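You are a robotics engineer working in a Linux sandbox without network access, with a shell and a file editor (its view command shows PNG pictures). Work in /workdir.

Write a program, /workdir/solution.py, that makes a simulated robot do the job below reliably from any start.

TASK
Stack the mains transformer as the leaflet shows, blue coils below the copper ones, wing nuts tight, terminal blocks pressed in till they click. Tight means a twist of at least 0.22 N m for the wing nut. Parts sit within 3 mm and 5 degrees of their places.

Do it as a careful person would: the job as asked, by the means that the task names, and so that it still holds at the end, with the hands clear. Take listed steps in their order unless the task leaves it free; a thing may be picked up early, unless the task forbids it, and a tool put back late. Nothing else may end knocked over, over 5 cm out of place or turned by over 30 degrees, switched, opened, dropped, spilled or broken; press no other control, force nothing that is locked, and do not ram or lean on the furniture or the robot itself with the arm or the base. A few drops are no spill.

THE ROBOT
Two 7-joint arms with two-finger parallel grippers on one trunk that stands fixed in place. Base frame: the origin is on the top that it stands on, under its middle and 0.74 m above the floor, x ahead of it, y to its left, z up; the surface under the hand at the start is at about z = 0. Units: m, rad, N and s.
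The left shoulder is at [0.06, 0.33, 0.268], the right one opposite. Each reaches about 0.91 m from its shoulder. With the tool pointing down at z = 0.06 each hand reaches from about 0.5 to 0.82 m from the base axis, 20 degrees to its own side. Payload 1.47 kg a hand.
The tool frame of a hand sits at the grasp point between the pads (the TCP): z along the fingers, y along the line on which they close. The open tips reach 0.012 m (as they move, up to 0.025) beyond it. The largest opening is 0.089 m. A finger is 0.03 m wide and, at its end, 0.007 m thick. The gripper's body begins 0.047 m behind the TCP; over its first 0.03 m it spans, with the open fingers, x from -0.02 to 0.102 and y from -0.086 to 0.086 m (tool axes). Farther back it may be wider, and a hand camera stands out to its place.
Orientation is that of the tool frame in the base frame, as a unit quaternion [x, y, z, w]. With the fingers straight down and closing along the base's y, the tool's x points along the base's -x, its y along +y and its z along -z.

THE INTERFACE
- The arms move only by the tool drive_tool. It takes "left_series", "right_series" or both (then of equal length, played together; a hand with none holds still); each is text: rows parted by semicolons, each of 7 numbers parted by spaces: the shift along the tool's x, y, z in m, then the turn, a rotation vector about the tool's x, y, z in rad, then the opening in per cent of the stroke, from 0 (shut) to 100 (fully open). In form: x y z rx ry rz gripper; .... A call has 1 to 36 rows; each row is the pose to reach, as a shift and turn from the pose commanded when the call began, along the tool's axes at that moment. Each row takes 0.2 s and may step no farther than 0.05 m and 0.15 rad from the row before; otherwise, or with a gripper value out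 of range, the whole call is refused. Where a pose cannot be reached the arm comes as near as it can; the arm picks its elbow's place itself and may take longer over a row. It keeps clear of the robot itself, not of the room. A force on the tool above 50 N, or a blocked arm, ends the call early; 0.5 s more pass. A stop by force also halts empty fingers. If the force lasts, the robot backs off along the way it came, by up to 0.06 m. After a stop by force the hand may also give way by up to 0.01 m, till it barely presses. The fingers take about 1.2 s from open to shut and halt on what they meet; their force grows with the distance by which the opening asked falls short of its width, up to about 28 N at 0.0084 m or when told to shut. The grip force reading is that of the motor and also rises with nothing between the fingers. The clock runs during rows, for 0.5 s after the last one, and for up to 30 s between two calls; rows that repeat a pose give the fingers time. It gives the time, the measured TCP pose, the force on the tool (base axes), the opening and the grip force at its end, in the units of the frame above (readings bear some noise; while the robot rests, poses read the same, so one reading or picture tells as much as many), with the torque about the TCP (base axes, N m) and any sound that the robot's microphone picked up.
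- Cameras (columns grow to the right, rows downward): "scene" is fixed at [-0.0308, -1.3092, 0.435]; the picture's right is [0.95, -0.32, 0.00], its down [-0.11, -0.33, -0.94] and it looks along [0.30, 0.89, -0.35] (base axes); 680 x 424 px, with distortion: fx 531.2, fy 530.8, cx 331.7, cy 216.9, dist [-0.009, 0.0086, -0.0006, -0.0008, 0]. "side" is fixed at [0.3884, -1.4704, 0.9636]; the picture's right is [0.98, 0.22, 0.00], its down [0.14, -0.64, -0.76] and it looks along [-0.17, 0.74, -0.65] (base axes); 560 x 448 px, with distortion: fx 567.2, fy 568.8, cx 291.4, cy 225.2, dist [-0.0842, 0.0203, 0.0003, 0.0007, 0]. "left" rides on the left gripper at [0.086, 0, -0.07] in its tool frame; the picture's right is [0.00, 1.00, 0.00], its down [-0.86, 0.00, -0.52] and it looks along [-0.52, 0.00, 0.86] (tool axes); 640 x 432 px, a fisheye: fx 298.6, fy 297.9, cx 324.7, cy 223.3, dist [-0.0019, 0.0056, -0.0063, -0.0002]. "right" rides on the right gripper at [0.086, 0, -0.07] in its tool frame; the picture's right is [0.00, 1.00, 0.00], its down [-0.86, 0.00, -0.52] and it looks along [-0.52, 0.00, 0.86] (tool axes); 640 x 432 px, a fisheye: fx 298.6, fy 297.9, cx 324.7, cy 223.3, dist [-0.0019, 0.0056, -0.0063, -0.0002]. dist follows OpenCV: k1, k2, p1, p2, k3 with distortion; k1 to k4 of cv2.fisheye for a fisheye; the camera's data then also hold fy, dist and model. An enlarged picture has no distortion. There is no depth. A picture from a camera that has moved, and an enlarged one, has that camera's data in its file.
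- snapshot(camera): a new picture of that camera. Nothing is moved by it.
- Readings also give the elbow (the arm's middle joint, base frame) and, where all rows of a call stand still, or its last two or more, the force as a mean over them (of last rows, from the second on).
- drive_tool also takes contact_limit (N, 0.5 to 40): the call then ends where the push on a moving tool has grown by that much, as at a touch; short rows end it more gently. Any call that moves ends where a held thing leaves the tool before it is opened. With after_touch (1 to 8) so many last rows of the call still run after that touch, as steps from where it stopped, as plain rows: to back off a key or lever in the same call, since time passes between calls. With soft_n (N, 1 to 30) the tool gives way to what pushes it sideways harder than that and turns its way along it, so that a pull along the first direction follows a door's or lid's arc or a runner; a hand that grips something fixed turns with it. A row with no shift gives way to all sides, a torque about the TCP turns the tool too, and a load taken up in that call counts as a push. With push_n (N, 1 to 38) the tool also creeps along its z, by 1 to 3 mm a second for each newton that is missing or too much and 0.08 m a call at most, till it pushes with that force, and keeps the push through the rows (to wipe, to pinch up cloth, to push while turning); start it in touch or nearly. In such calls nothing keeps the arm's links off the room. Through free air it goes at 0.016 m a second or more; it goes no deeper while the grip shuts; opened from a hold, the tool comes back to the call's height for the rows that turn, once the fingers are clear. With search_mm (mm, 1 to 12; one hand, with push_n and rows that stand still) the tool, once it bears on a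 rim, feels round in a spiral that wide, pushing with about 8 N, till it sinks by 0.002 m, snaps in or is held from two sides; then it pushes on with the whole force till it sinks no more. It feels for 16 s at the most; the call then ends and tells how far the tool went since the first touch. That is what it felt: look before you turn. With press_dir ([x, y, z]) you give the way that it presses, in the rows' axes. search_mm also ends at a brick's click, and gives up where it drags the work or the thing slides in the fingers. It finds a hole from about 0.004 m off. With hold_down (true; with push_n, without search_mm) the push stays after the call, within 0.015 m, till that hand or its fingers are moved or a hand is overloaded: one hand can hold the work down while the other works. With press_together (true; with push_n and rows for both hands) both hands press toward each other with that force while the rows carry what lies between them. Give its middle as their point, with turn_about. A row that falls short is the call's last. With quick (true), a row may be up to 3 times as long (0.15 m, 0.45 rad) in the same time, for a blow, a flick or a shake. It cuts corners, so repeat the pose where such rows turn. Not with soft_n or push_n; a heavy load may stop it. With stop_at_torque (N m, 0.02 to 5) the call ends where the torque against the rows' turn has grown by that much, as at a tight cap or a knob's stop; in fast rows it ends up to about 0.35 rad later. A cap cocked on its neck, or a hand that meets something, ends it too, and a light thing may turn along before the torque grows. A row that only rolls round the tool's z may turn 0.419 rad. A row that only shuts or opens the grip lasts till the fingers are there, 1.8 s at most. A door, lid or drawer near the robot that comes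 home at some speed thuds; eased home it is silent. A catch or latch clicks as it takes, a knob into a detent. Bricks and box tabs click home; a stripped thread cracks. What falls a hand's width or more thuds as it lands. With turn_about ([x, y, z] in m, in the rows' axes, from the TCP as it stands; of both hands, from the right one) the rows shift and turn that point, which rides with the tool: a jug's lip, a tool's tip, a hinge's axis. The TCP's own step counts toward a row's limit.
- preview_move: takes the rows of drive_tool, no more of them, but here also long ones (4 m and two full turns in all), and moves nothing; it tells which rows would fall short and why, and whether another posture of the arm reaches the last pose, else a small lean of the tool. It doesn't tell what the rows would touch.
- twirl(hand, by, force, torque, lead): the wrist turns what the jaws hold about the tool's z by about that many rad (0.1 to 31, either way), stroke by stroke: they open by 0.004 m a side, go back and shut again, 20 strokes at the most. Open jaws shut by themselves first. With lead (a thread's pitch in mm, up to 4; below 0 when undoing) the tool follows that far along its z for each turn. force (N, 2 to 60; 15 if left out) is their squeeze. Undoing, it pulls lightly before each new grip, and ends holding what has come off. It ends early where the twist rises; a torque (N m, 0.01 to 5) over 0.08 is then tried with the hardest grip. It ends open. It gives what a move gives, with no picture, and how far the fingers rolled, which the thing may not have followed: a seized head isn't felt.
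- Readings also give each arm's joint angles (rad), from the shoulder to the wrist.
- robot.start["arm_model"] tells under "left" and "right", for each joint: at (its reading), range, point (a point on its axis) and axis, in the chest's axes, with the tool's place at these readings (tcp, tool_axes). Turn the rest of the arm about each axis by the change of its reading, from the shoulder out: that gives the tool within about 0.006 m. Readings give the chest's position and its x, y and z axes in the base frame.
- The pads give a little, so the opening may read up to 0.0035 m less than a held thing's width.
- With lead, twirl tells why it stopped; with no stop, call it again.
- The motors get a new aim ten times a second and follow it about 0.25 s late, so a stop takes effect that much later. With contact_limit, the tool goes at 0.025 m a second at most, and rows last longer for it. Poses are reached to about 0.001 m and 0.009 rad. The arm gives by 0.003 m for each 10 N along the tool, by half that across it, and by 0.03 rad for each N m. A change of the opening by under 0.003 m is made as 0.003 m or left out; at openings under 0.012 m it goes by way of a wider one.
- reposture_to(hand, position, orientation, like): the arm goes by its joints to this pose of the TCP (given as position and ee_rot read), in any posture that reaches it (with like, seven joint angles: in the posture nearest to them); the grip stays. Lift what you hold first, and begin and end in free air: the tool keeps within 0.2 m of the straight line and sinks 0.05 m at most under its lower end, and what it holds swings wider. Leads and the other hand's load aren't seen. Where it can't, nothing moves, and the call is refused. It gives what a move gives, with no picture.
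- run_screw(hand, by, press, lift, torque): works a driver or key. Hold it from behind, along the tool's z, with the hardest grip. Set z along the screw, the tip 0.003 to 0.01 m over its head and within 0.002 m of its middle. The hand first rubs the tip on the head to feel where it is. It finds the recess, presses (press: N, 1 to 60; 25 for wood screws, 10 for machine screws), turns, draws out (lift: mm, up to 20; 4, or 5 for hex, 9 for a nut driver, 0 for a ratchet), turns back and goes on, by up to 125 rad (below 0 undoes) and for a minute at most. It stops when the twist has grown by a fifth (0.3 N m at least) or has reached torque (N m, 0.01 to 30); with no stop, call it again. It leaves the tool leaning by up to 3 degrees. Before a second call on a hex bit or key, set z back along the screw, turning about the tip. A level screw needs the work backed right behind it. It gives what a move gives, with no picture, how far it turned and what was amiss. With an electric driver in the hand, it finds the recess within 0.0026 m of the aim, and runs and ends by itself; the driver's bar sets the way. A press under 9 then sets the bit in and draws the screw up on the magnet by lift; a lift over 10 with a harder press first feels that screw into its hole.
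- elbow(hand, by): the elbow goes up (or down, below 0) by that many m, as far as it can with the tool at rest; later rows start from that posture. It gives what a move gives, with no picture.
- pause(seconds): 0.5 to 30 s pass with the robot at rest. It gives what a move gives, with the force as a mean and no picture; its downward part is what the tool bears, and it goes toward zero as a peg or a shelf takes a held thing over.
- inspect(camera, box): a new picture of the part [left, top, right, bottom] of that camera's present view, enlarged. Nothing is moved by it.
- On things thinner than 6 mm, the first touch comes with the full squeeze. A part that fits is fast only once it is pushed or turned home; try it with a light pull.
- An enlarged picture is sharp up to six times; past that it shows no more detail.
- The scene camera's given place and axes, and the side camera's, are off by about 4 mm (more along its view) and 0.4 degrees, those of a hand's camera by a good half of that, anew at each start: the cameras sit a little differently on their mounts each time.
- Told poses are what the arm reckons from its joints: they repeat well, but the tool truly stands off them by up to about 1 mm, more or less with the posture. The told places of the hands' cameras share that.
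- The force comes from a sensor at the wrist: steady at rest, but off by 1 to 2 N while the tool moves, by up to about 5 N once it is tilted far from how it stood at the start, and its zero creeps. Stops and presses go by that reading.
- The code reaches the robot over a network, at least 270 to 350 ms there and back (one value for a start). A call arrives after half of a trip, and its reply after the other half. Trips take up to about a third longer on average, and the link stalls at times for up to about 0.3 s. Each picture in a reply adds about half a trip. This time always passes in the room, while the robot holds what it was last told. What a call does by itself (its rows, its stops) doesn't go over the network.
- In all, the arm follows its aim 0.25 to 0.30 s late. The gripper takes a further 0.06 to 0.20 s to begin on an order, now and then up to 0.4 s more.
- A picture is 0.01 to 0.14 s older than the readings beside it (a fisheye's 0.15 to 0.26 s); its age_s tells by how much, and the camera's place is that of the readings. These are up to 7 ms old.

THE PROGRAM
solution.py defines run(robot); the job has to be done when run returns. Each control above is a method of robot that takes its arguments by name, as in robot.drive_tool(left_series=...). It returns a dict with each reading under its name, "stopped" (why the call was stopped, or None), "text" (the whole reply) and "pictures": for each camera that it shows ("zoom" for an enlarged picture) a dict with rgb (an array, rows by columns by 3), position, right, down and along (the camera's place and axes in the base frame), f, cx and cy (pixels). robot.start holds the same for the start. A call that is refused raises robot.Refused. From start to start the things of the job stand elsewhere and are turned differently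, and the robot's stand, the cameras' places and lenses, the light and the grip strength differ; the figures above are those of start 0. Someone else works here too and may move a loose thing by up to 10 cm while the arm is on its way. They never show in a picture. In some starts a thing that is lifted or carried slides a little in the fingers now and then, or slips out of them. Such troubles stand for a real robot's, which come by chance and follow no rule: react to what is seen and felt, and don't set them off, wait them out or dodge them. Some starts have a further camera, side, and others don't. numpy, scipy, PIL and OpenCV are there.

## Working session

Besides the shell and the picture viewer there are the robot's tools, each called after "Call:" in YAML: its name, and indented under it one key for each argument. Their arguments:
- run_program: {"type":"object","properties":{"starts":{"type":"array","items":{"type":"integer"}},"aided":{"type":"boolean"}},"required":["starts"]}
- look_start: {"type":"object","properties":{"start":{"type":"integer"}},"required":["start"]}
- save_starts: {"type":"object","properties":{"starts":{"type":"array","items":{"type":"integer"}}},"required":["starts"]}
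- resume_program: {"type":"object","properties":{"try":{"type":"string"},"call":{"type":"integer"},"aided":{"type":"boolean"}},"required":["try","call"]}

Start 0 reads:
clock: 0.0
left_position: [0.3871, -0.0615, 0.3244]
left_ee_rot: [-0.001, 1.0, 0.0, 0.0]
left_ft_force: [0.0, 0.0, 0.0]
left_wrist_torque: [0.0, 0.0, 0.0]
left_opening: 0.0887
left_gripper_force: 0.0
left_joint angles: [0.787, 0.106, 0.096, 1.637, -0.01, 1.398, -2.257]
left_elbow: [0.1152, 0.2679, 0.5541]
right_position: [0.0681, -0.7305, 0.2846]
right_ee_rot: [0.0, 1.0, 0.0, 0.0]
right_ft_force: [0.0, 0.0, 0.0]
right_wrist_torque: [0.0, 0.0, 0.0]
right_opening: 0.0887
right_gripper_force: 0.0
right_joint angles: [-1.393, -0.265, -0.14, 2.149, -0.038, 1.255, 1.625]
right_elbow: [0.0482, -0.3051, 0.564]
chest position: [0.0001, -0.0001, 0.2679]
chest axes: [[1.0, 0.0, 0.0], [0.0, 1.0, 0.0], [0.0, 0.0, 1.0]]
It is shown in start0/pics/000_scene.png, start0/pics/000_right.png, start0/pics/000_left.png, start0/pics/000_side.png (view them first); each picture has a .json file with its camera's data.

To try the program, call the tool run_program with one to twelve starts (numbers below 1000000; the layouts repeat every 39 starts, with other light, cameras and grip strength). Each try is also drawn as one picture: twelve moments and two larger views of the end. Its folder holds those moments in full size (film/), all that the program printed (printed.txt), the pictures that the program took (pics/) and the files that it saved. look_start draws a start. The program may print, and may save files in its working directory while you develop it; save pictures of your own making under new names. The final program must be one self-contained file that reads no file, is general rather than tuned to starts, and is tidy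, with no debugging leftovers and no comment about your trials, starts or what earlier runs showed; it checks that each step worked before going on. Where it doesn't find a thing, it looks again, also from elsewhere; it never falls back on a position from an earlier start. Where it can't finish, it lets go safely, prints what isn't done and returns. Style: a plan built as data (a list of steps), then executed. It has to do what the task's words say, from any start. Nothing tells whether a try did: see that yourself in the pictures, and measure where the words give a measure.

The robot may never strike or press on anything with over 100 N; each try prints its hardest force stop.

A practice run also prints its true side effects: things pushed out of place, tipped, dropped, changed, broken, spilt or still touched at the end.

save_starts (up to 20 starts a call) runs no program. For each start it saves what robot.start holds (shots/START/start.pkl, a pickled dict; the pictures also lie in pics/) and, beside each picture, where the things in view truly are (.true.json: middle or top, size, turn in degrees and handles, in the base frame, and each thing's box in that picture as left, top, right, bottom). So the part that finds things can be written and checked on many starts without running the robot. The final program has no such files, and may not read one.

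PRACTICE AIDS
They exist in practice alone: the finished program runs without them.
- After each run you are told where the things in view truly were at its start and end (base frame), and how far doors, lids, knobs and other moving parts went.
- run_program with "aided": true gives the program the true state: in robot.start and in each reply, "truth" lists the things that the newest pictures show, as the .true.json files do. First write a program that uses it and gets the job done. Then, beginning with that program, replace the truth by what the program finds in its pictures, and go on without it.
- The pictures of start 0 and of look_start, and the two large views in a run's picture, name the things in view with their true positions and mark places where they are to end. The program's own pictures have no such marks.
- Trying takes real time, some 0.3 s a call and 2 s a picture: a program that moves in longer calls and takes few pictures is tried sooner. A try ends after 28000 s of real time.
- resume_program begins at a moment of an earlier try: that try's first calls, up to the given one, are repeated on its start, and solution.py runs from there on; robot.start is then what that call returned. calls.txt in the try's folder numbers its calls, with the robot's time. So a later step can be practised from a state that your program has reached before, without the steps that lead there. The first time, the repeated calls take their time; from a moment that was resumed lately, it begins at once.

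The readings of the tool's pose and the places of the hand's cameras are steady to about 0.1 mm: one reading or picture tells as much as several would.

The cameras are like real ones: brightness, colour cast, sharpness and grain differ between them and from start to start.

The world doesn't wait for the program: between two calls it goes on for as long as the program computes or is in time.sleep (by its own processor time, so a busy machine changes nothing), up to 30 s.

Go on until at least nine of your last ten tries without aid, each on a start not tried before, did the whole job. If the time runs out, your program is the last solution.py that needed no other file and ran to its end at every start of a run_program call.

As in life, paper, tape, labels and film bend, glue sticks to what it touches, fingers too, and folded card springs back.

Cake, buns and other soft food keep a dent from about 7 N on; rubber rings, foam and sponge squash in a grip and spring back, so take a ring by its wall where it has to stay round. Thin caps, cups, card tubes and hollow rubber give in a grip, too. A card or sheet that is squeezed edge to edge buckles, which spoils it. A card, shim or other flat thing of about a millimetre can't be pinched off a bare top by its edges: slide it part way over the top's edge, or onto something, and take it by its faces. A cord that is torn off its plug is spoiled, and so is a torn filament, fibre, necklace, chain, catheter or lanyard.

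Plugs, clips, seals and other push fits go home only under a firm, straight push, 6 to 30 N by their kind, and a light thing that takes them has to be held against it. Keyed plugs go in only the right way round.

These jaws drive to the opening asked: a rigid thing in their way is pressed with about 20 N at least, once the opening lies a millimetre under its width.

```bash
cd /workdir; ls -laR . | head -50; for f in start0/pics/*.json; do echo $f; cat $f; echo; done; nproc; python3 -V
```

```text
.:
total 16
drwxr-xr-x  4 agent agent 4096 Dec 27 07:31 .
drwxr-xr-x 22 root  root  4096 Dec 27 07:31 ..
drwxr-xr-x  2 agent agent 4096 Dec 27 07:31 pics
drwxr-xr-x  3 agent agent 4096 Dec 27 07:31 start0

./pics:
total 8
drwxr-xr-x 2 agent agent 4096 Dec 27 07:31 .
drwxr-xr-x 4 agent agent 4096 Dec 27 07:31 ..

./start0:
total 12
drwxr-xr-x 3 agent agent 4096 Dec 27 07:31 .
drwxr-xr-x 4 agent agent 4096 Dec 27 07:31 ..
drwxr-xr-x 2 agent agent 4096 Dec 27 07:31 pics

./start0/pics:
total 1580
drwxr-xr-x 2 agent agent   4096 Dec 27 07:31 .
drwxr-xr-x 3 agent agent   4096 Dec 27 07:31 ..
-rw-r--r-- 1 agent agent    275 Jan  1  1970 000_left.json
-rw-r--r-- 1 agent agent 436070 Jan  1  1970 000_left.png
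-rw-r--r-- 1 agent agent    276 Jan  1  1970 000_right.json
-rw-r--r-- 1 agent agent 386666 Jan  1  1970 000_right.png
-rw-r--r-- 1 agent agent    278 Jan  1  1970 000_scene.json
-rw-r--r-- 1 agent agent 422138 Jan  1  1970 000_scene.png
-rw-r--r-- 1 agent agent    275 Jan  1  1970 000_side.json
-rw-r--r-- 1 agent agent 337245 Jan  1  1970 000_side.png
start0/pics/000_left.json
{"position": [0.3011, -0.0618, 0.3949], "right": [-0.0004, 1.0, -0.001], "down": [0.8563, 0.0009, 0.5165], "along": [0.5165, -0.0007, -0.8563], "f": 298.6, "cx": 324.7, "cy": 223.3, "fy": 297.9, "dist": [-0.0019, 0.0056, -0.0063, -0.0002], "model": "fisheye", "age_s": 0.222}
start0/pics/000_right.json
{"position": [-0.0175, -0.7305, 0.3551], "right": [0.001, 1.0, -0.0012], "down": [0.8561, -0.0002, 0.5168], "along": [0.5168, -0.0016, -0.8561], "f": 298.6, "cx": 324.7, "cy": 223.3, "fy": 297.9, "dist": [-0.0019, 0.0056, -0.0063, -0.0002], "model": "fisheye", "age_s": 0.209}
start0/pics/000_scene.json
{"position": [-0.0308, -1.3092, 0.435], "right": [0.9473, -0.3205, 0.0], "down": [-0.1117, -0.3301, -0.9373], "along": [0.3004, 0.8879, -0.3484], "f": 531.2, "cx": 331.7, "cy": 216.9, "fy": 530.8, "dist": [-0.009, 0.0086, -0.0006, -0.0008, 0], "model": "radial", "age_s": 0.033}
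start0/pics/000_side.json
{"position": [0.3884, -1.4704, 0.9636], "right": [0.9757, 0.2191, 0.0], "down": [0.1426, -0.635, -0.7592], "along": [-0.1663, 0.7408, -0.6508], "f": 567.2, "cx": 291.4, "cy": 225.2, "fy": 568.8, "dist": [-0.0842, 0.0203, 0.0003, 0.0007, 0], "model": "radial", "age_s": 0.018}
2
Python 3.13.15
```

View /workdir/start0/pics/000_scene.png

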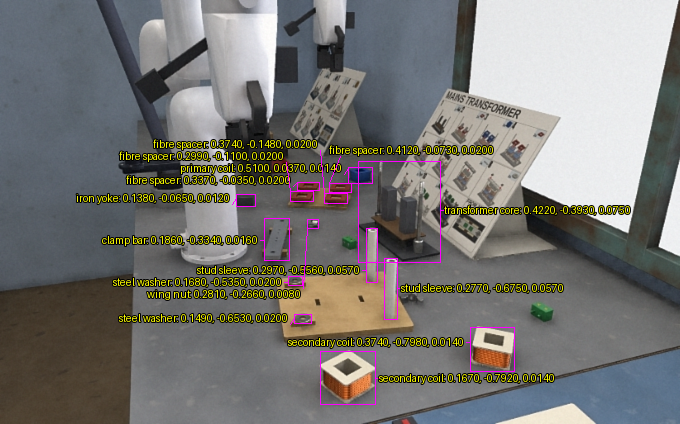

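View /workdir/start0/pics/000_right.png

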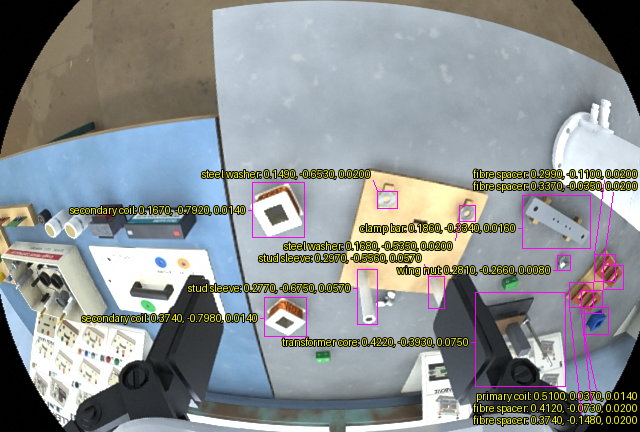

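View /workdir/start0/pics/000_left.png

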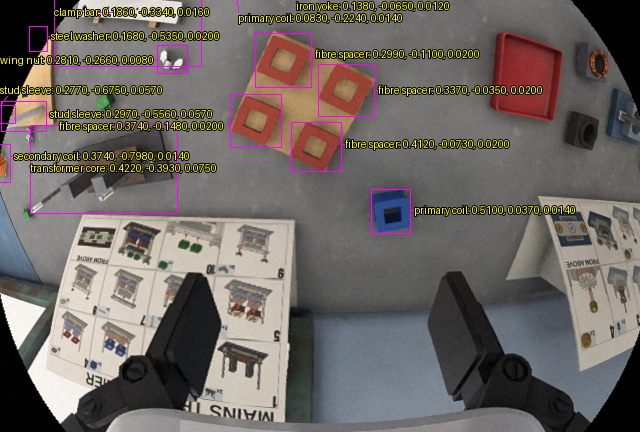

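View /workdir/start0/pics/000_side.png

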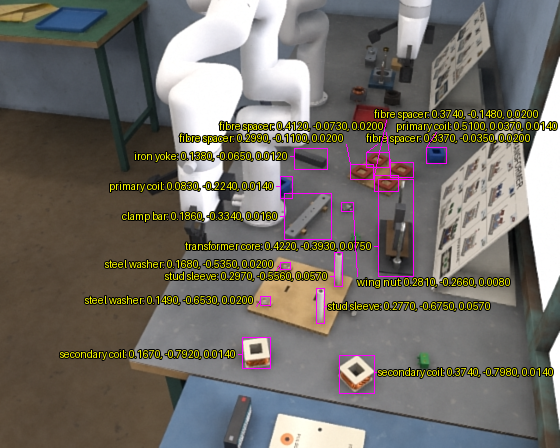

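Call:
save_starts:
  starts: [0,1,2,3,4,5,6,7,8,9,10,11,12,13,14,15,16,17,18,19]

```text
shots/0: start.pkl, pics/000_scene.true.json, pics/000_right.true.json, pics/000_left.true.json, pics/000_side.true.json
shots/1: start.pkl, pics/000_scene.true.json, pics/000_right.true.json, pics/000_left.true.json, pics/000_side.true.json
shots/2: start.pkl, pics/000_scene.true.json, pics/000_right.true.json, pics/000_left.true.json, pics/000_side.true.json
shots/3: start.pkl, pics/000_scene.true.json, pics/000_right.true.json, pics/000_left.true.json, pics/000_side.true.json
shots/4: start.pkl, pics/000_scene.true.json, pics/000_right.true.json, pics/000_left.true.json, pics/000_side.true.json
shots/5: start.pkl, pics/000_scene.true.json, pics/000_right.true.json, pics/000_left.true.json, pics/000_side.true.json
shots/6: start.pkl, pics/000_scene.true.json, pics/000_right.true.json, pics/000_left.true.json, pics/000_side.true.json
shots/7: start.pkl, pics/000_scene.true.json, pics/000_right.true.json, pics/000_left.true.json, pics/000_side.true.json
shots/8: start.pkl, pics/000_scene.true.json, pics/000_right.true.json, pics/000_left.true.json, pics/000_side.true.json
shots/9: start.pkl, pics/000_scene.true.json, pics/000_right.true.json, pics/000_left.true.json, pics/000_side.true.json
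shots/10: start.pkl, pics/000_scene.true.json, pics/000_right.true.json, pics/000_left.true.json, pics/000_side.true.json
shots/11: start.pkl, pics/000_scene.true.json, pics/000_right.true.json, pics/000_left.true.json, pics/000_side.true.json
shots/12: start.pkl, pics/000_scene.true.json, pics/000_right.true.json, pics/000_left.true.json, pics/000_side.true.json
shots/13: start.pkl, pics/000_scene.true.json, pics/000_right.true.json, pics/000_left.true.json, pics/000_side.true.json
shots/14: start.pkl, pics/000_scene.true.json, pics/000_right.true.json, pics/000_left.true.json, pics/000_side.true.json
shots/15: start.pkl, pics/000_scene.true.json, pics/000_right.true.json, pics/000_left.true.json, pics/000_side.true.json
shots/16: start.pkl, pics/000_scene.true.json, pics/000_right.true.json, pics/000_left.true.json, pics/000_side.true.json
shots/17: start.pkl, pics/000_scene.true.json, pics/000_right.true.json, pics/000_left.true.json, pics/000_side.true.json
shots/18: start.pkl, pics/000_scene.true.json, pics/000_right.true.json, pics/000_left.true.json, pics/000_side.true.json
shots/19: start.pkl, pics/000_scene.true.json, pics/000_right.true.json, pics/000_left.true.json, pics/000_side.true.json
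```

```bash
cd /workdir; cat > solution.py <<'E'
def run(robot):
    print(robot.start.keys())
    print(robot.start.get('text'))
    print(robot.start['arm_model'])
    print(robot.start.get('truth'))
    r=robot.inspect(camera="scene", box=[390,80,570,270])
    print(r['text'])
    r=robot.inspect(camera="scene", box=[430,85,560,170])
    r=robot.inspect(camera="scene", box=[410,130,540,215])
    r=robot.inspect(camera="scene", box=[400,170,530,265])
    r=robot.inspect(camera="scene", box=[340,150,460,270])
    r=robot.inspect(camera="left", box=[40,210,300,420])
    r=robot.inspect(camera="left", box=[70,210,190,310])
    r=robot.inspect(camera="left", box=[170,210,300,310])
E
```

```text
(no output)
```

Call:
run_program:
  starts: [0]
  aided: true

```text
start 0: the program ran to its end; ended at 4 s after 8 calls; force stops 0; side effects: none; picture: runs/002_start0/film.png
truly, at the start (base frame, m): transformer core middle [0.422, -0.393, 0.075], turned 94.0 degrees; iron yoke middle [0.138, -0.065, 0.012], turned -20.0 degrees; clamp bar middle [0.186, -0.334, 0.016], turned -110.0 degrees; fibre spacer middle [0.337, -0.035, 0.02], turned -117.0 degrees; primary coil middle [0.51, 0.037, 0.014], turned 101.0 degrees; fibre spacer middle [0.299, -0.11, 0.02], turned -117.0 degrees; secondary coil middle [0.374, -0.798, 0.014], turned 50.0 degrees; stud sleeve middle [0.297, -0.556, 0.057], turned -99.0 degrees; steel washer middle [0.168, -0.535, 0.02], turned -99.0 degrees; fibre spacer middle [0.412, -0.073, 0.02], turned -117.0 degrees; primary coil middle [0.083, -0.224, 0.014], turned -27.0 degrees; fibre spacer middle [0.374, -0.148, 0.02], turned -117.0 degrees; secondary coil middle [0.167, -0.792, 0.014], turned -158.0 degrees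; stud sleeve middle [0.277, -0.675, 0.057], turned -99.0 degrees; steel washer middle [0.149, -0.653, 0.02], turned -99.0 degrees; wing nut middle [0.281, -0.266, 0.008], turned -124.0 degrees
truly, at the end (base frame, m): transformer core middle [0.422, -0.393, 0.075], turned 94.0 degrees; iron yoke middle [0.138, -0.065, 0.012], turned -20.0 degrees; clamp bar middle [0.186, -0.334, 0.016], turned -110.0 degrees; fibre spacer middle [0.337, -0.035, 0.02], turned -117.0 degrees; primary coil middle [0.51, 0.037, 0.014], turned 101.0 degrees; fibre spacer middle [0.299, -0.11, 0.02], turned -117.0 degrees; secondary coil middle [0.374, -0.798, 0.014], turned 50.0 degrees; stud sleeve middle [0.297, -0.556, 0.057], turned -99.0 degrees; steel washer middle [0.168, -0.535, 0.02], turned -99.0 degrees; fibre spacer middle [0.412, -0.073, 0.02], turned -117.0 degrees; primary coil middle [0.083, -0.224, 0.014], turned -27.0 degrees; fibre spacer middle [0.374, -0.148, 0.02], turned -117.0 degrees; secondary coil middle [0.167, -0.792, 0.014], turned -158.0 degrees; stud sleeve middle [0.277, -0.675, 0.057], turned -99.0 degrees; steel washer middle [0.149, -0.653, 0.02], turned -99.0 degrees; wing nut middle [0.281, -0.266, 0.008], turned -124.0 degrees
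se, False, False, False, False, False], 'tcp': [0.0682, -0.7304, 0.0167], 'tool_axes': [[-1.0, 0.0003, -0.0002], [0.0003, 1.0, 0.0002], [0.0002, 0.0002, -1.0]]}}
[{'name': 'transformer core', 'centre': [0.422, -0.393, 0.075], 'size': [0.194, 0.084, 0.15], 'yaw': 94.0, 'tilt': 0, 'foot_top_z': [0.0, 0.15]}, {'name': 'iron yoke', 'centre': [0.138, -0.065, 0.012], 'size': [0.1, 0.024, 0.024], 'yaw': -20.0, 'tilt': 0, 'foot_top_z': [0.0, 0.024]}, {'name': 'clamp bar', 'centre': [0.186, -0.334, 0.016], 'size': [0.194, 0.03, 0.008], 'yaw': -110.0, 'tilt': 0, 'foot_top_z': [0.012, 0.02]}, {'name': 'fibre spacer', 'centre': [0.337, -0.035, 0.02], 'size': [0.05, 0.05, 0.006], 'yaw': -117.0, 'tilt': 0, 'foot_top_z': [0.017, 0.023]}, {'name': 'primary coil', 'centre': [0.51, 0.037, 0.014], 'size': [0.05, 0.05, 0.028], 'yaw': 101.0, 'tilt': 0, 'foot_top_z': [0.0, 0.028]}, {'name': 'fibre spacer', 'centre': [0.299, -0.11, 0.02], 'size': [0.05, 0.05, 0.006], 'yaw': -117.0, 'tilt': 0, 'foot_top_z': [0.017, 0.023]}, {'name': 'secondary coil', 'centre': [0.374, -0.798, 0.014], 'size': [0.05, 0.05, 0.028], 'yaw': 50.0, 'tilt': 0, 'foot_top_z': [0.0, 0.028]}, {'name': 'stud sleeve', 'centre': [0.297, -0.556, 0.057], 'size': [0.015, 0.015, 0.094], 'yaw': -99.0, 'tilt': 0, 'foot_top_z': [0.01, 0.104]}, {'name': 'steel washer', 'centre': [0.168, -0.535, 0.02], 'size': [0.024, 0.024, 0.003], 'yaw': -99.0, 'tilt': 0, 'foot_top_z': [0.018, 0.021]}, {'name': 'fibre spacer', 'centre': [0.412, -0.073, 0.02], 'size': [0.05, 0.05, 0.006], 'yaw': -117.0, 'tilt': 0, 'foot_top_z': [0.017, 0.023]}, {'name': 'primary coil', 'centre': [0.083, -0.224, 0.014], 'size': [0.05, 0.05, 0.028], 'yaw': -27.0, 'tilt': 0, 'foot_top_z': [0.0, 0.028]}, {'name': 'fibre spacer', 'centre': [0.374, -0.148, 0.02], 'size': [0.05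, 0.05, 0.006], 'yaw': -117.0, 'tilt': 0, 'foot_top_z': [0.017, 0.023]}, {'name': 'secondary coil', 'centre': [0.167, -0.792, 0.014], 'size': [0.05, 0.05, 0.028], 'yaw': -158.0, 'tilt': 0, 'foot_top_z': [0.0, 0.028]}, {'name': 'stud sleeve', 'centre': [0.277, -0.675, 0.057], 'size': [0.015, 0.015, 0.094], 'yaw': -99.0, 'tilt': 0, 'foot_top_z': [0.01, 0.104]}, {'name': 'steel washer', 'centre': [0.149, -0.653, 0.02], 'size': [0.024, 0.024, 0.003], 'yaw': -99.0, 'tilt': 0, 'foot_top_z': [0.018, 0.021]}, {'name': 'wing nut', 'centre': [0.281, -0.266, 0.008], 'size': [0.039, 0.016, 0.021], 'yaw': -124.0, 'tilt': 90, 'foot_top_z': [0.0, 0.016]}]
2.22 times; it has an f, cx and cy of its own
```

```bash
cd /workdir; ls -R runs | head -60; cat runs/002_start0/printed.txt | cut -c1-3500; cat runs/002_start0/calls.txt; cat shots/0/pics/000_left.true.json | head -c 1500
```

```text
runs:
002_start0

runs/002_start0:
calls.txt
film
film.png
pics
printed.txt
solution.py

runs/002_start0/film:
00_0s.png
01_0s.png
02_0s.png
03_0s.png
04_0s.png
05_0s.png
06_4s.png
07_4s.png
08_4s.png
09_4s.png
10_4s.png
11_4s.png

runs/002_start0/pics:
000_left.json
000_left.png
000_right.json
000_right.png
000_scene.json
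000_scene.png
000_side.json
000_side.png
001_zoom.json
001_zoom.png
002_zoom.json
002_zoom.png
003_zoom.json
003_zoom.png
004_zoom.json
004_zoom.png
005_zoom.json
005_zoom.png
006_zoom.json
006_zoom.png
007_zoom.json
007_zoom.png
008_zoom.json
008_zoom.png
dict_keys(['stopped', 'text', 'clock', 'left_position', 'left_ee_rot', 'left_ft_force', 'left_wrist_torque', 'left_opening', 'left_gripper_force', 'left_joint angles', 'left_elbow', 'right_position', 'right_ee_rot', 'right_ft_force', 'right_wrist_torque', 'right_opening', 'right_gripper_force', 'right_joint angles', 'right_elbow', 'chest position', 'chest axes', 'truth', 'pictures', 'arm_model'])
clock: 0.0
left_position: [0.3871, -0.0615, 0.3244]
left_ee_rot: [-0.001, 1.0, 0.0, 0.0]
left_ft_force: [0.0, 0.0, 0.0]
left_wrist_torque: [0.0, 0.0, 0.0]
left_opening: 0.0887
left_gripper_force: 0.0
left_joint angles: [0.787, 0.106, 0.096, 1.637, -0.01, 1.398, -2.257]
left_elbow: [0.1152, 0.2679, 0.5541]
right_position: [0.0681, -0.7305, 0.2846]
right_ee_rot: [0.0, 1.0, 0.0, 0.0]
right_ft_force: [0.0, 0.0, 0.0]
right_wrist_torque: [0.0, 0.0, 0.0]
right_opening: 0.0887
right_gripper_force: 0.0
right_joint angles: [-1.393, -0.265, -0.14, 2.149, -0.038, 1.255, 1.625]
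right_elbow: [0.0482, -0.3051, 0.564]
chest position: [0.0001, -0.0001, 0.2679]
chest axes: [[1.0, 0.0, 0.0], [0.0, 1.0, 0.0], [0.0, 0.0, 1.0]]
{'left': {'at': [0.78627, 0.10716, 0.09529, 1.63677, -0.01065, 1.39818, -2.25741], 'range': [[-3.05433, 3.05433], [-2.02458, 2.05949], [-3.05433, 3.05433], [-0.05236, 3.15905], [-3.05433, 3.05433], [-1.65806, 3.10669], [-3.05433, 3.05433]], 'point': [[0.06, 0.33, 0.0], [0.06, 0.33, 0.0], [0.0821, 0.3078, 0.2914], [0.1153, 0.2675, 0.2858], [0.3386, -0.0029, 0.3033], [0.3386, -0.0029, 0.3033], [0.3869, -0.0616, 0.2063]], 'axis': [[0.0, 0.0, -1.0], [0.7078, 0.7065, 0.0], [-0.0755, 0.0756, -0.9943], [0.7714, 0.6362, -0.0102], [-0.6255, 0.7611, 0.1717], [0.7726, 0.6349, 0.0002], [-0.0003, -0.0001, 1.0]], 'slides': [False, False, False, False, False, False, False], 'tcp': [0.3869, -0.0616, 0.0565], 'tool_axes': [[-1.0, -0.0012, -0.0003], [-0.0012, 1.0, 0.0001], [0.0003, 0.0001, -1.0]]}, 'right': {'at': [-1.39347, -0.26442, -0.13998, 2.1492, -0.03822, 1.25472, 1.62508], 'range': [[-3.05433, 3.05433], [-2.02458, 2.05949], [-3.05433, 3.05433], [-0.05236, 3.15905], [-3.05433, 3.05433], [-1.65806, 3.10669], [-3.05433, 3.05433]], 'point': [[0.06, -0.33, 0.0], [0.06, -0.33, 0.0], [0.0465, -0.2546, 0.2829], [0.0481, -0.3053, 0.2964], [0.0641, -0.6546, 0.2635], [0.0641, -0.6546, 0.2635], [0.0682, -0.7304, 0.1665]], 'axis': [[0.0, 0.0, 1.0], [0.9843, 0.1764, 0.0], [-0.0461, 0.2573, 0.9652], [0.9984, 0.0421, 0.0365], [0.0514, -0.949, -0.311], [0.9985, 0.054, 0.0002], [0.0002, 0.0002, -1.0]], 'slides': [False, False, False, False, False, False, False], 'tcp': [0.0682, -0.7304, 0.0167], 'tool_axes': [[-1.0, 0.0003, -0.0002], [0.0003, 1.0, 0.0002], [0.0002, 0.0002, -1.0]]}}
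[{'name': 'transformer core', 'centre': [0.422, -0.393, 0.075], 'size': [0.194, 0.084, 0.15], 'yaw': 94.0, 'tilt': 0, 'foot_top_z': [0.0, 0.15]}, {'name': 'iron yoke', 'centre': [0.138, -0.065, 0.012], 'size': [0.1, 0.024, 0.024], 'yaw': -20.0, 'tilt': 0, 'foot_top_z': [0.0, 0.024]}, {'name': 'clamp bar', 'centre': [0.186, -0.334, 0.016], 'size': [0.194, 0.03, 0.008], 'yaw': -110.0, 'tilt': 0, 'foot_top_z': [0.012, 0.02]}, {'name': 'fibre spacer', 'centre': [0.337, -0.035, 0.02], 'size': [0.05, 0.05, 0.006], 'yaw': -117.0, 'tilt': 0, 'foot_top_z': [0.017, 0.023]}, {'name': 'primary coil', 'centre': [0.51, 0.037, 0.014], 'size': [0.05, 0.05, 0.028], 'yaw': 101.0, 'tilt': 0, 'foot_top_z': [0.0, 0.028]}, {'name': 'fibre spacer', 'centre': [0.299, -0.11, 0.02], 'size': [0.05, 0.05, 0.006], 'yaw': -117.0, 'tilt': 0, 'foot_top_z': [0.017, 0.023]}, {'name': 'secondary coil', 'centre': [0.374, -0.798, 0.014], 'size': [0.05, 0.05, 0.028], 'yaw': 50.0, 'tilt': 0, 'foot_top_z': [0.0, 0.028]}, {'name': 'stud sleeve', 'centre': [0.297, -0.556, 0.057], 'size': [0.015, 0.015, 0.094], 'yaw': -99.0, 'tilt': 0, 'foot_top_z': [0.01, 0.104]}, {'name': 'steel washer', 'centre': [0.168, -0.535, 0.02], 'size': [0.024, 0.024, 0.003], 'yaw': -99.0, 'tilt': 0, 'foot_top_z': [0.018, 0.021]}, {'name': 'fibre spacer', 'centre': [0.412, -0.073, 0.02], 'size': [0.05, 0.05, 0.006], 'yaw': -117.0, 'tilt': 0, 'foot_top_z': [0.017, 0.023]}, {'name': 'primary coil', 'centre': [0.083, -0.224, 0.014], 'size': [0.05, 0.05, 0.028], 'yaw': -27.0, 'tilt': 0, 'foot_top_z': [0.0, 0.028]}, {'name': 'fibre spacer', 'centre': [0.374, -0.148, 0.02], 'size': [0.05, 0.05, 0.006], 'yaw': -117.0, 'tilt': 0, 'foot_top_z': [0.017, 0.023]}, {'name': 'secondary coil', 'centre': [0.167, -0.792, 0.014], 'size': [0.05, 0.05, 0.028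], 'yaw': -158.0, 'tilt': 0, 'foot_top_z': [0.0, 0.028]}, {'name': 'stud sleeve', 'centre': [0.277, -0.675, 0.057], 'size': [0.015, 0.015, 0.094], 'yaw': -99.0, 'tilt': 0, 'foot_top_z': [0.01, 0.104]}, {'name': 'steel washer', 'centre': [0.149, -0.653, 0.02], 'size': [0.024, 0.024, 0.003], 'yaw': -99.0, 'tilt': 0, 'foot_top_z': [0.018, 0.021]}, {'name': 'wing nut', 'centre': [0.281, -0.266, 0.008], 'size': [0.039, 0.016, 0.021], 'yaw': -124.0, 'tilt': 90, 'foot_top_z': [0.0, 0.016]}]
2.22 times; it has an f, cx and cy of its own
1 0.2 s inspect
2 0.8 s inspect
3 1.3 s inspect
4 1.8 s inspect
5 2.4 s inspect
6 2.9 s inspect
7 3.5 s inspect
8 4.0 s inspect
{"time_s": 0.0, "things": [{"name": "transformer core", "centre": [0.422, -0.393, 0.075], "size": [0.194, 0.084, 0.15], "yaw": 94.0, "tilt": 0, "foot_top_z": [0.0, 0.15], "box": [30, 125, 177, 213]}, {"name": "iron yoke", "centre": [0.138, -0.065, 0.012], "size": [0.1, 0.024, 0.024], "yaw": -20.0, "tilt": 0, "foot_top_z": [0.0, 0.024], "box": [296, -93, 351, -21]}, {"name": "clamp bar", "centre": [0.186, -0.334, 0.016], "size": [0.194, 0.03, 0.008], "yaw": -110.0, "tilt": 0, "foot_top_z": [0.012, 0.02], "box": [54, -46, 201, 66]}, {"name": "fibre spacer", "centre": [0.337, -0.035, 0.02], "size": [0.05, 0.05, 0.006], "yaw": -117.0, "tilt": 0, "foot_top_z": [0.017, 0.023], "box": [318, 64, 374, 116]}, {"name": "primary coil", "centre": [0.51, 0.037, 0.014], "size": [0.05, 0.05, 0.028], "yaw": 101.0, "tilt": 0, "foot_top_z": [0.0, 0.028], "box": [371, 189, 410, 233]}, {"name": "fibre spacer", "centre": [0.299, -0.11, 0.02], "size": [0.05, 0.05, 0.006], "yaw": -117.0, "tilt": 0, "foot_top_z": [0.017, 0.023], "box": [255, 33, 311, 87]}, {"name": "secondary coil", "centre": [0.374, -0.798, 0.014], "size": [0.05, 0.05, 0.028],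 "yaw": 50.0, "tilt": 0, "foot_top_z": [0.0, 0.028], "box": [-10, 144, 10, 182]}, {"name": "stud sleeve", "centre": [0.297, -0.556, 0.057], "size": [0.015, 0.015, 0.094], "yaw": -99.0, "tilt": 0, "foot_top_z": [0.01, 0.104], "box": [1, 101, 46, 131]}, {"name": "steel washer", "centre": [0.168, -0.535, 0.02], "size": [0.024, 0.024, 0.003], "yaw": -99.0, "tilt": 
```

View /workdir/runs/002_start0/film.png

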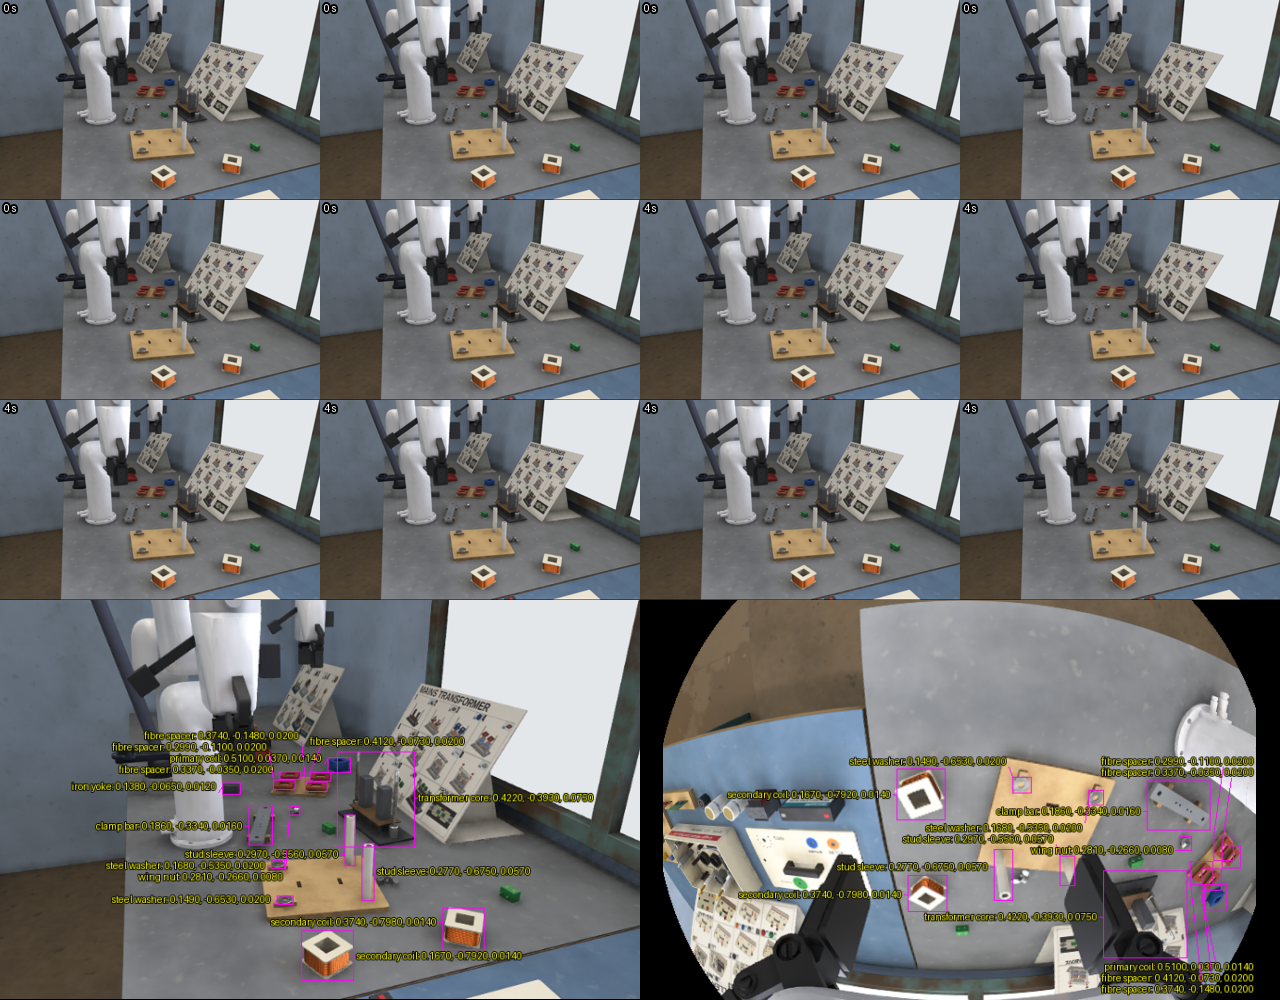

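View /workdir/runs/002_start0/pics/006_zoom.png

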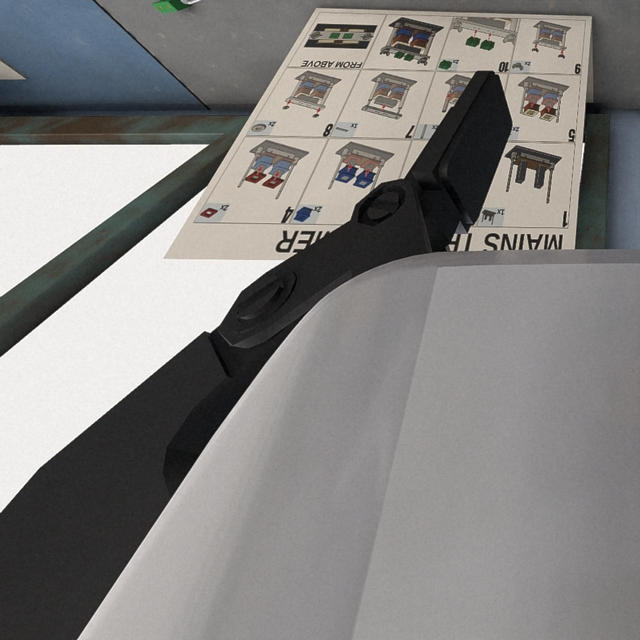

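View /workdir/runs/002_start0/pics/001_zoom.png

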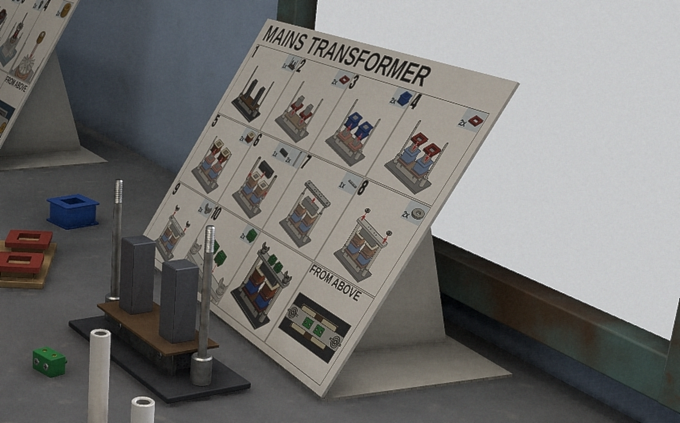

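View /workdir/runs/002_start0/pics/005_zoom.png

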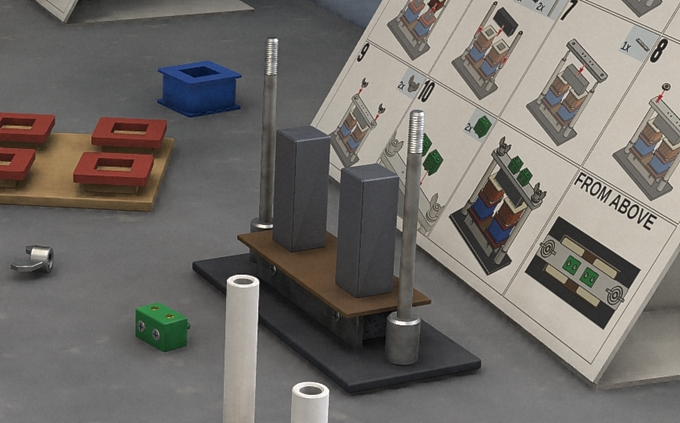

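```bash
cd /workdir; cat > mont.py <<'E'
import sys
from PIL import Image, ImageDraw
def mont(files,out,cols,scale=1.0,labels=None):
    ims=[Image.open(f).convert('RGB') if isinstance(f,str) else Image.fromarray(f) for f in files]
    w=max(i.width for i in ims);h=max(i.height for i in ims)
    w=int(w*scale);h=int(h*scale)
    rows=(len(ims)+cols-1)//cols
    M=Image.new('RGB',(w*cols,h*rows))
    for k,i in enumerate(ims):
        i=i.resize((int(i.width*scale),int(i.height*scale)),Image.LANCZOS)
        d=ImageDraw.Draw(i); d.text((2,2),labels[k] if labels else (files[k][-32:] if isinstance(files[k],str) else str(k)),fill=(255,255,0))
        M.paste(i,((k%cols)*w,(k//cols)*h))
    M.save(out)
if __name__=='__main__':
    mont(sys.argv[4:],sys.argv[1],int(sys.argv[2]),float(sys.argv[3]))
E
python3 mont.py pics/m1.png 3 0.9 shots/{1,2,3,4,5,6,7,8,9}/pics/000_scene.png
python3 - <<'E'
import pickle,json,glob
for s in range(20):
    d=pickle.load(open(f'/workdir/shots/{s}/start.pkl','rb'))
    th={}
    for f in glob.glob(f'/workdir/shots/{s}/pics/*.true.json'):
        for t in json.load(open(f))['things']:
            th[(t['name'],tuple(t['centre']))]=t
    core=[t for t in th.values() if 'core' in t['name']]
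    print(s,list(d['pictures']),d['left_position'],d['right_position'],d['chest position'],d['pictures']['scene']['position'],len(th),[(c['centre'],c['yaw']) for c in core])
E
```

```text
0 ['scene', 'right', 'left', 'side'] [0.3871, -0.0615, 0.3244] [0.0681, -0.7305, 0.2846] [0.0001, -0.0001, 0.2679] [-0.0308 -1.3092  0.435 ] 16 [([0.422, -0.393, 0.075], 94.0)]
1 ['scene', 'right', 'left', 'side'] [0.4635, -0.0045, 0.3108] [0.0682, -0.7305, 0.3441] [-0.0001, -0.0, 0.2678] [ 0.2348 -1.1843  0.4946] 16 [([0.382, -0.173, 0.075], -160.0)]
2 ['scene', 'right', 'left', 'side'] [0.4621, 0.0197, 0.3417] [0.4043, -0.4212, 0.2978] [-0.0002, 0.0001, 0.268] [0.1427 0.8671 0.3588] 16 [([0.335, -0.024, 0.075], -91.0)]
3 ['scene', 'right', 'left', 'side'] [0.3169, -0.045, 0.3678] [0.0688, -0.7303, 0.3723] [0.0, -0.0001, 0.268] [-0.1556 -1.3321  0.3598] 16 [([0.333, -0.433, 0.075], 98.0)]
4 ['scene', 'right', 'left', 'side'] [0.4974, -0.0225, 0.2633] [0.5493, -0.3296, 0.263] [-0.0, -0.0001, 0.2681] [0.4401 0.813  0.4532] 16 [([0.328, -0.074, 0.075], -80.0)]
5 ['scene', 'right', 'left', 'side'] [0.3908, -0.0216, 0.3639] [0.1867, -0.71, 0.3274] [-0.0002, -0.0, 0.2681] [ 0.5247 -1.118   0.4578] 16 [([0.329, -0.191, 0.075], -91.0)]
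6 ['scene', 'right', 'left', 'side'] [0.389, -0.043, 0.2931] [0.0684, -0.7303, 0.3401] [0.0001, -0.0001, 0.268] [ 0.5975 -1.5483  0.4375] 16 [([0.37, -0.293, 0.075], 10.0)]
7 ['scene', 'right', 'left', 'side'] [0.4616, 0.029, 0.329] [0.4662, -0.4715, 0.2734] [-0.0002, -0.0, 0.2678] [ 0.1673 -0.9908  0.5062] 16 [([0.388, -0.074, 0.075], -169.0)]
8 ['scene', 'right', 'left', 'side'] [0.4163, 0.2022, 0.317] [0.4229, -0.1876, 0.3096] [0.0001, -0.0, 0.2679] [ 0.1603 -0.8729  0.342 ] 16 [([0.405, 0.098, 0.075], 66.0)]
9 ['scene', 'right', 'left', 'side'] [0.4624, -0.0111, 0.362] [0.0682, -0.7306, 0.3526] [0.0, 0.0002, 0.2681] [ 0.5267 -1.1241  0.589 ] 16 [([0.374, -0.289, 0.075], -134.0)]
10 ['scene', 'right', 'left', 'side'] [0.3841, -0.0771, 0.3031] [0.1862, -0.7103, 0.3099] [0.0, 0.0002, 0.2681] [ 0.547  -1.1084  0.398 ] 16 [([0.36, -0.135, 0.075], 80.0)]
11 ['scene', 'right', 'left', 'side'] [0.4629, -0.0039, 0.3013] [0.3846, -0.4591, 0.2819] [0.0001, -0.0001, 0.268] [-0.0257 -0.9523  0.4484] 16 [([0.319, -0.038, 0.075], -83.0)]
12 ['scene', 'right', 'left', 'side'] [0.3869, -0.0606, 0.3282] [0.3247, -0.425, 0.3595] [-0.0, -0.0002, 0.2681] [ 0.102  -1.1807  0.4641] 16 [([0.377, -0.283, 0.075], 167.0)]
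13 ['scene', 'right', 'left', 'side'] [0.5014, 0.0088, 0.3432] [0.4229, -0.4558, 0.3058] [-0.0001, -0.0001, 0.2679] [0.5977 0.6184 0.5516] 16 [([0.37, -0.083, 0.075], 7.0)]
14 ['scene', 'right', 'left', 'side'] [0.387, -0.0586, 0.3022] [0.3586, -0.5566, 0.3338] [-0.0001, -0.0001, 0.2681] [0.4395 0.6879 0.5101] 16 [([0.33, -0.188, 0.075], -88.0)]
15 ['scene', 'right', 'left', 'side'] [0.5028, 0.0253, 0.3252] [0.3432, -0.3112, 0.342] [0.0001, -0.0002, 0.2682] [ 0.075  -0.9778  0.478 ] 16 [([0.335, -0.077, 0.075], 81.0)]
16 ['scene', 'right', 'left', 'side'] [0.3727, 0.1195, 0.3496] [0.3655, -0.1406, 0.3392] [-0.0001, 0.0001, 0.2679] [ 0.0739 -0.842   0.5769] 16 [([0.317, 0.047, 0.075], -91.0)]
17 ['scene', 'right', 'left', 'side'] [0.4627, -0.0052, 0.2638] [0.3692, -0.2791, 0.3398] [0.0001, 0.0, 0.2678] [ 0.3781 -0.9357  0.4643] 16 [([0.313, -0.021, 0.075], -91.0)]
18 ['scene', 'right', 'left', 'side'] [0.3864, -0.0626, 0.3381] [0.3378, -0.5216, 0.3728] [-0.0, 0.0002, 0.2681] [0.0182 0.0342 1.1063] 16 [([0.323, -0.128, 0.075], 86.0)]
19 ['scene', 'right', 'left', 'side'] [0.3869, -0.0615, 0.2958] [0.3545, -0.4421, 0.3227] [-0.0, -0.0, 0.2681] [-0.3191 -1.7203  0.5525] 16 [([0.368, -0.141, 0.075], -1.0)]
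```

View /workdir/pics/m1.png

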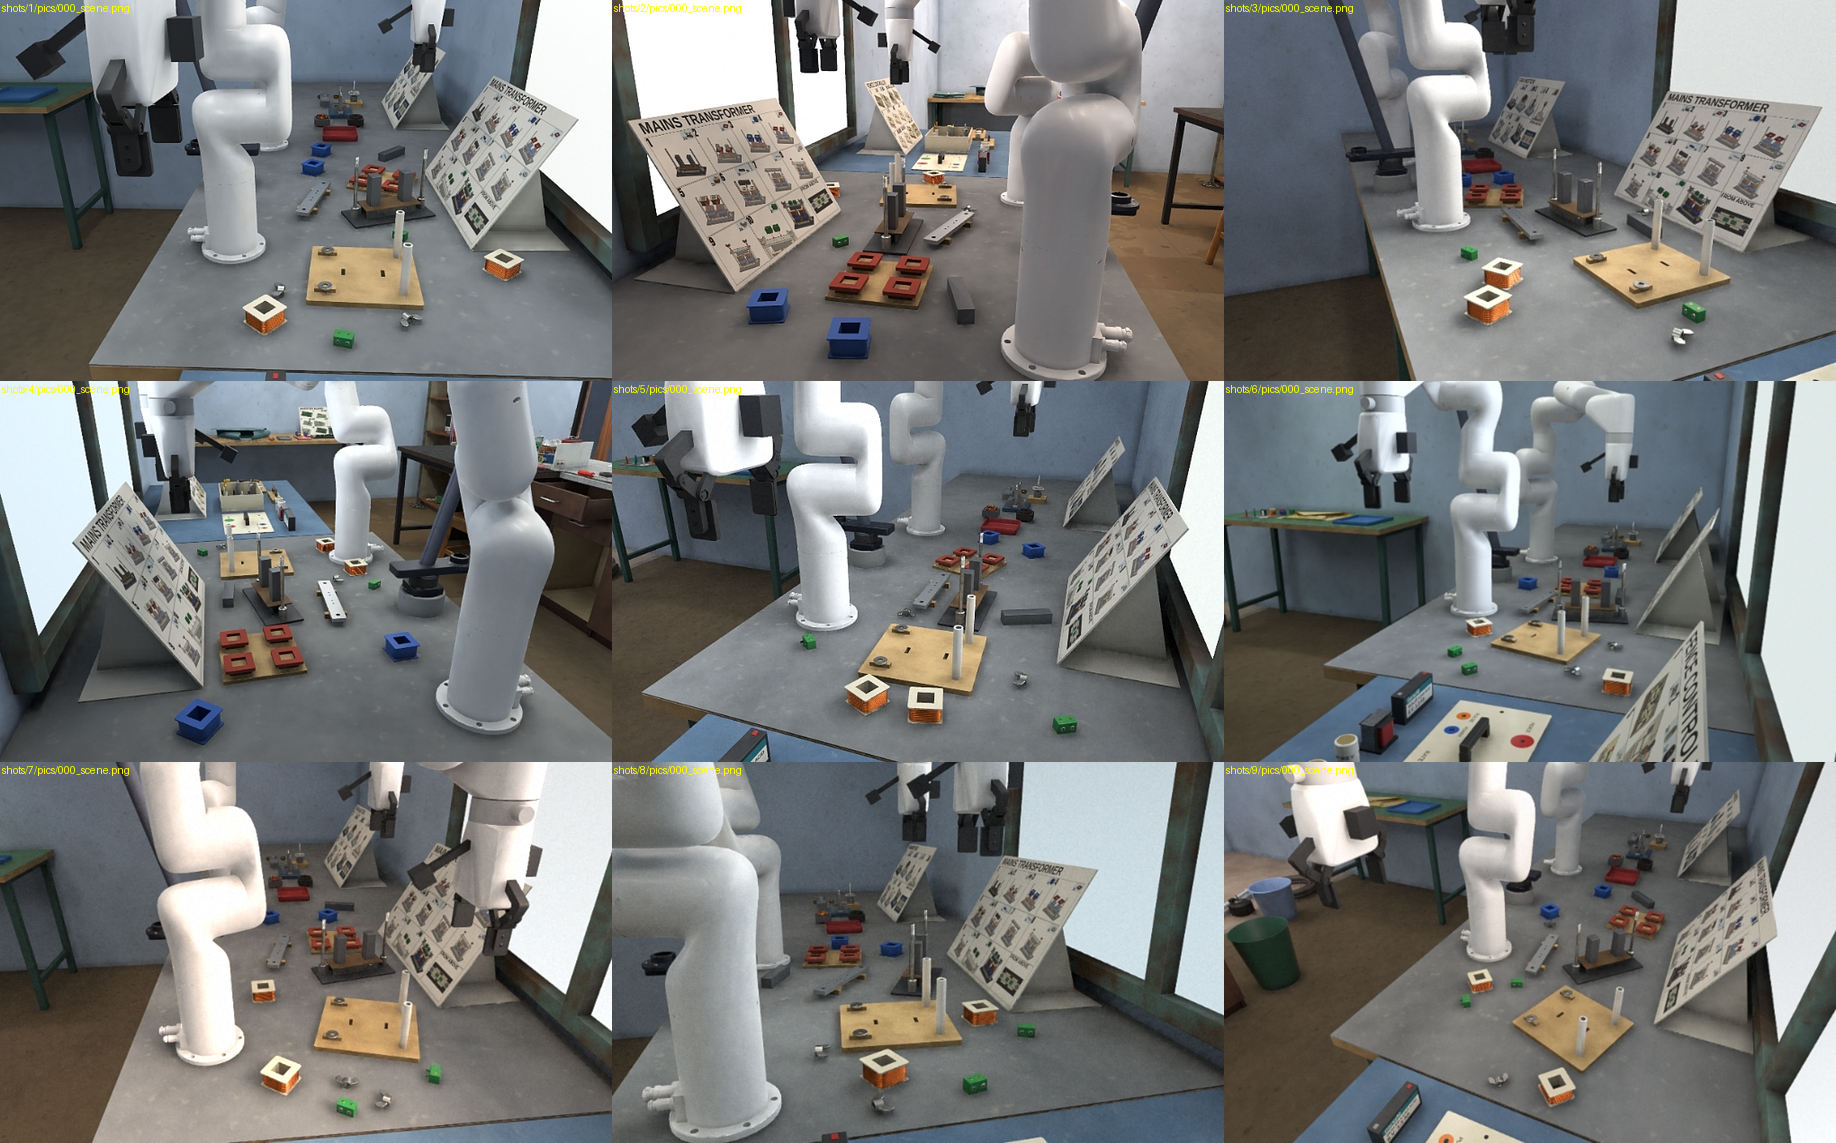

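```bash
cd /workdir; cat > solution.py <<'E'
def run(robot):
    for box in ([440,105,580,190],[530,115,670,200],[430,150,560,235],[510,165,640,250],[425,190,540,270],[490,205,610,285]):
        robot.inspect(camera="scene", box=box)
    robot.inspect(camera="scene", box=[470,325,570,390])
    robot.inspect(camera="scene", box=[380,230,570,345])
    robot.inspect(camera="scene", box=[250,220,360,300])
E
```

```text
(no output)
```

Call:
run_program:
  starts: [3]
  aided: true

```text
start 3: the program ran to its end; ended at 4 s after 9 calls; force stops 0; side effects: none; picture: runs/003_start3/film.png
truly, at the start (base frame, m): transformer core middle [0.333, -0.433, 0.075], turned 98.0 degrees; iron yoke middle [0.439, -0.544, 0.012], turned 86.0 degrees; clamp bar middle [0.209, -0.429, 0.016], turned -92.0 degrees; fibre spacer middle [0.204, -0.153, 0.02], turned -113.0 degrees; primary coil middle [0.305, -0.057, 0.014], turned 101.0 degrees; fibre spacer middle [0.171, -0.23, 0.02], turned -113.0 degrees; secondary coil middle [0.033, -0.74, 0.014], turned -154.0 degrees; stud sleeve middle [0.387, -0.651, 0.057], turned -86.0 degrees; steel washer middle [0.258, -0.659, 0.02], turned -86.0 degrees; fibre spacer middle [0.281, -0.186, 0.02], turned -113.0 degrees; primary coil middle [0.187, -0.041, 0.014], turned 84.0 degrees; fibre spacer middle [0.248, -0.264, 0.02], turned -113.0 degrees; secondary coil middle [0.087, -0.652, 0.014], turned -143.0 degrees; stud sleeve middle [0.395, -0.771, 0.057], turned -86.0 degrees; steel washer middle [0.265, -0.779, 0.02], turned -86.0 degrees; wing nut middle [0.241, -0.902, 0.008], turned 30.0 degrees
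truly, at the end (base frame, m): transformer core middle [0.333, -0.433, 0.075], turned 98.0 degrees; iron yoke middle [0.439, -0.544, 0.012], turned 86.0 degrees; clamp bar middle [0.209, -0.429, 0.016], turned -92.0 degrees; fibre spacer middle [0.204, -0.153, 0.02], turned -113.0 degrees; primary coil middle [0.305, -0.057, 0.014], turned 101.0 degrees; fibre spacer middle [0.171, -0.23, 0.02], turned -113.0 degrees; secondary coil middle [0.033, -0.74, 0.014], turned -154.0 degrees; stud sleeve middle [0.387, -0.651, 0.057], turned -86.0 degrees; steel washer middle [0.258, -0.659, 0.02], turned -86.0 degrees; fibre spacer middle [0.281, -0.186, 0.02], turned -113.0 degrees; primary coil middle [0.187, -0.041, 0.014], turned 84.0 degrees; fibre spacer middle [0.248, -0.264, 0.02], turned -113.0 degrees; secondary coil middle [0.087, -0.652, 0.014], turned -143.0 degrees; stud sleeve middle [0.395, -0.771, 0.057], turned -86.0 degrees; steel washer middle [0.265, -0.779, 0.02], turned -86.0 degrees; wing nut middle [0.241, -0.902, 0.008], turned 30.0 degrees
```

```bash
cd /workdir; python3 mont.py pics/m1.png 2 1.3 runs/003_start3/pics/00{1,2,3,4,5,6}_zoom.png; python3 mont.py pics/m2.png 2 1.2 runs/003_start3/pics/00{7,8,9}_zoom.png; cat runs/003_start3/pics/001_zoom.json
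```

```text
{"position": [-0.1556, -1.3321, 0.3598], "right": [0.9245, -0.3812, 0.0], "down": [-0.1048, -0.2543, -0.9614], "along": [0.3665, 0.8889, -0.275], "f": 2599.6, "cx": -524.4, "cy": 547.8, "age_s": 0.084}
```

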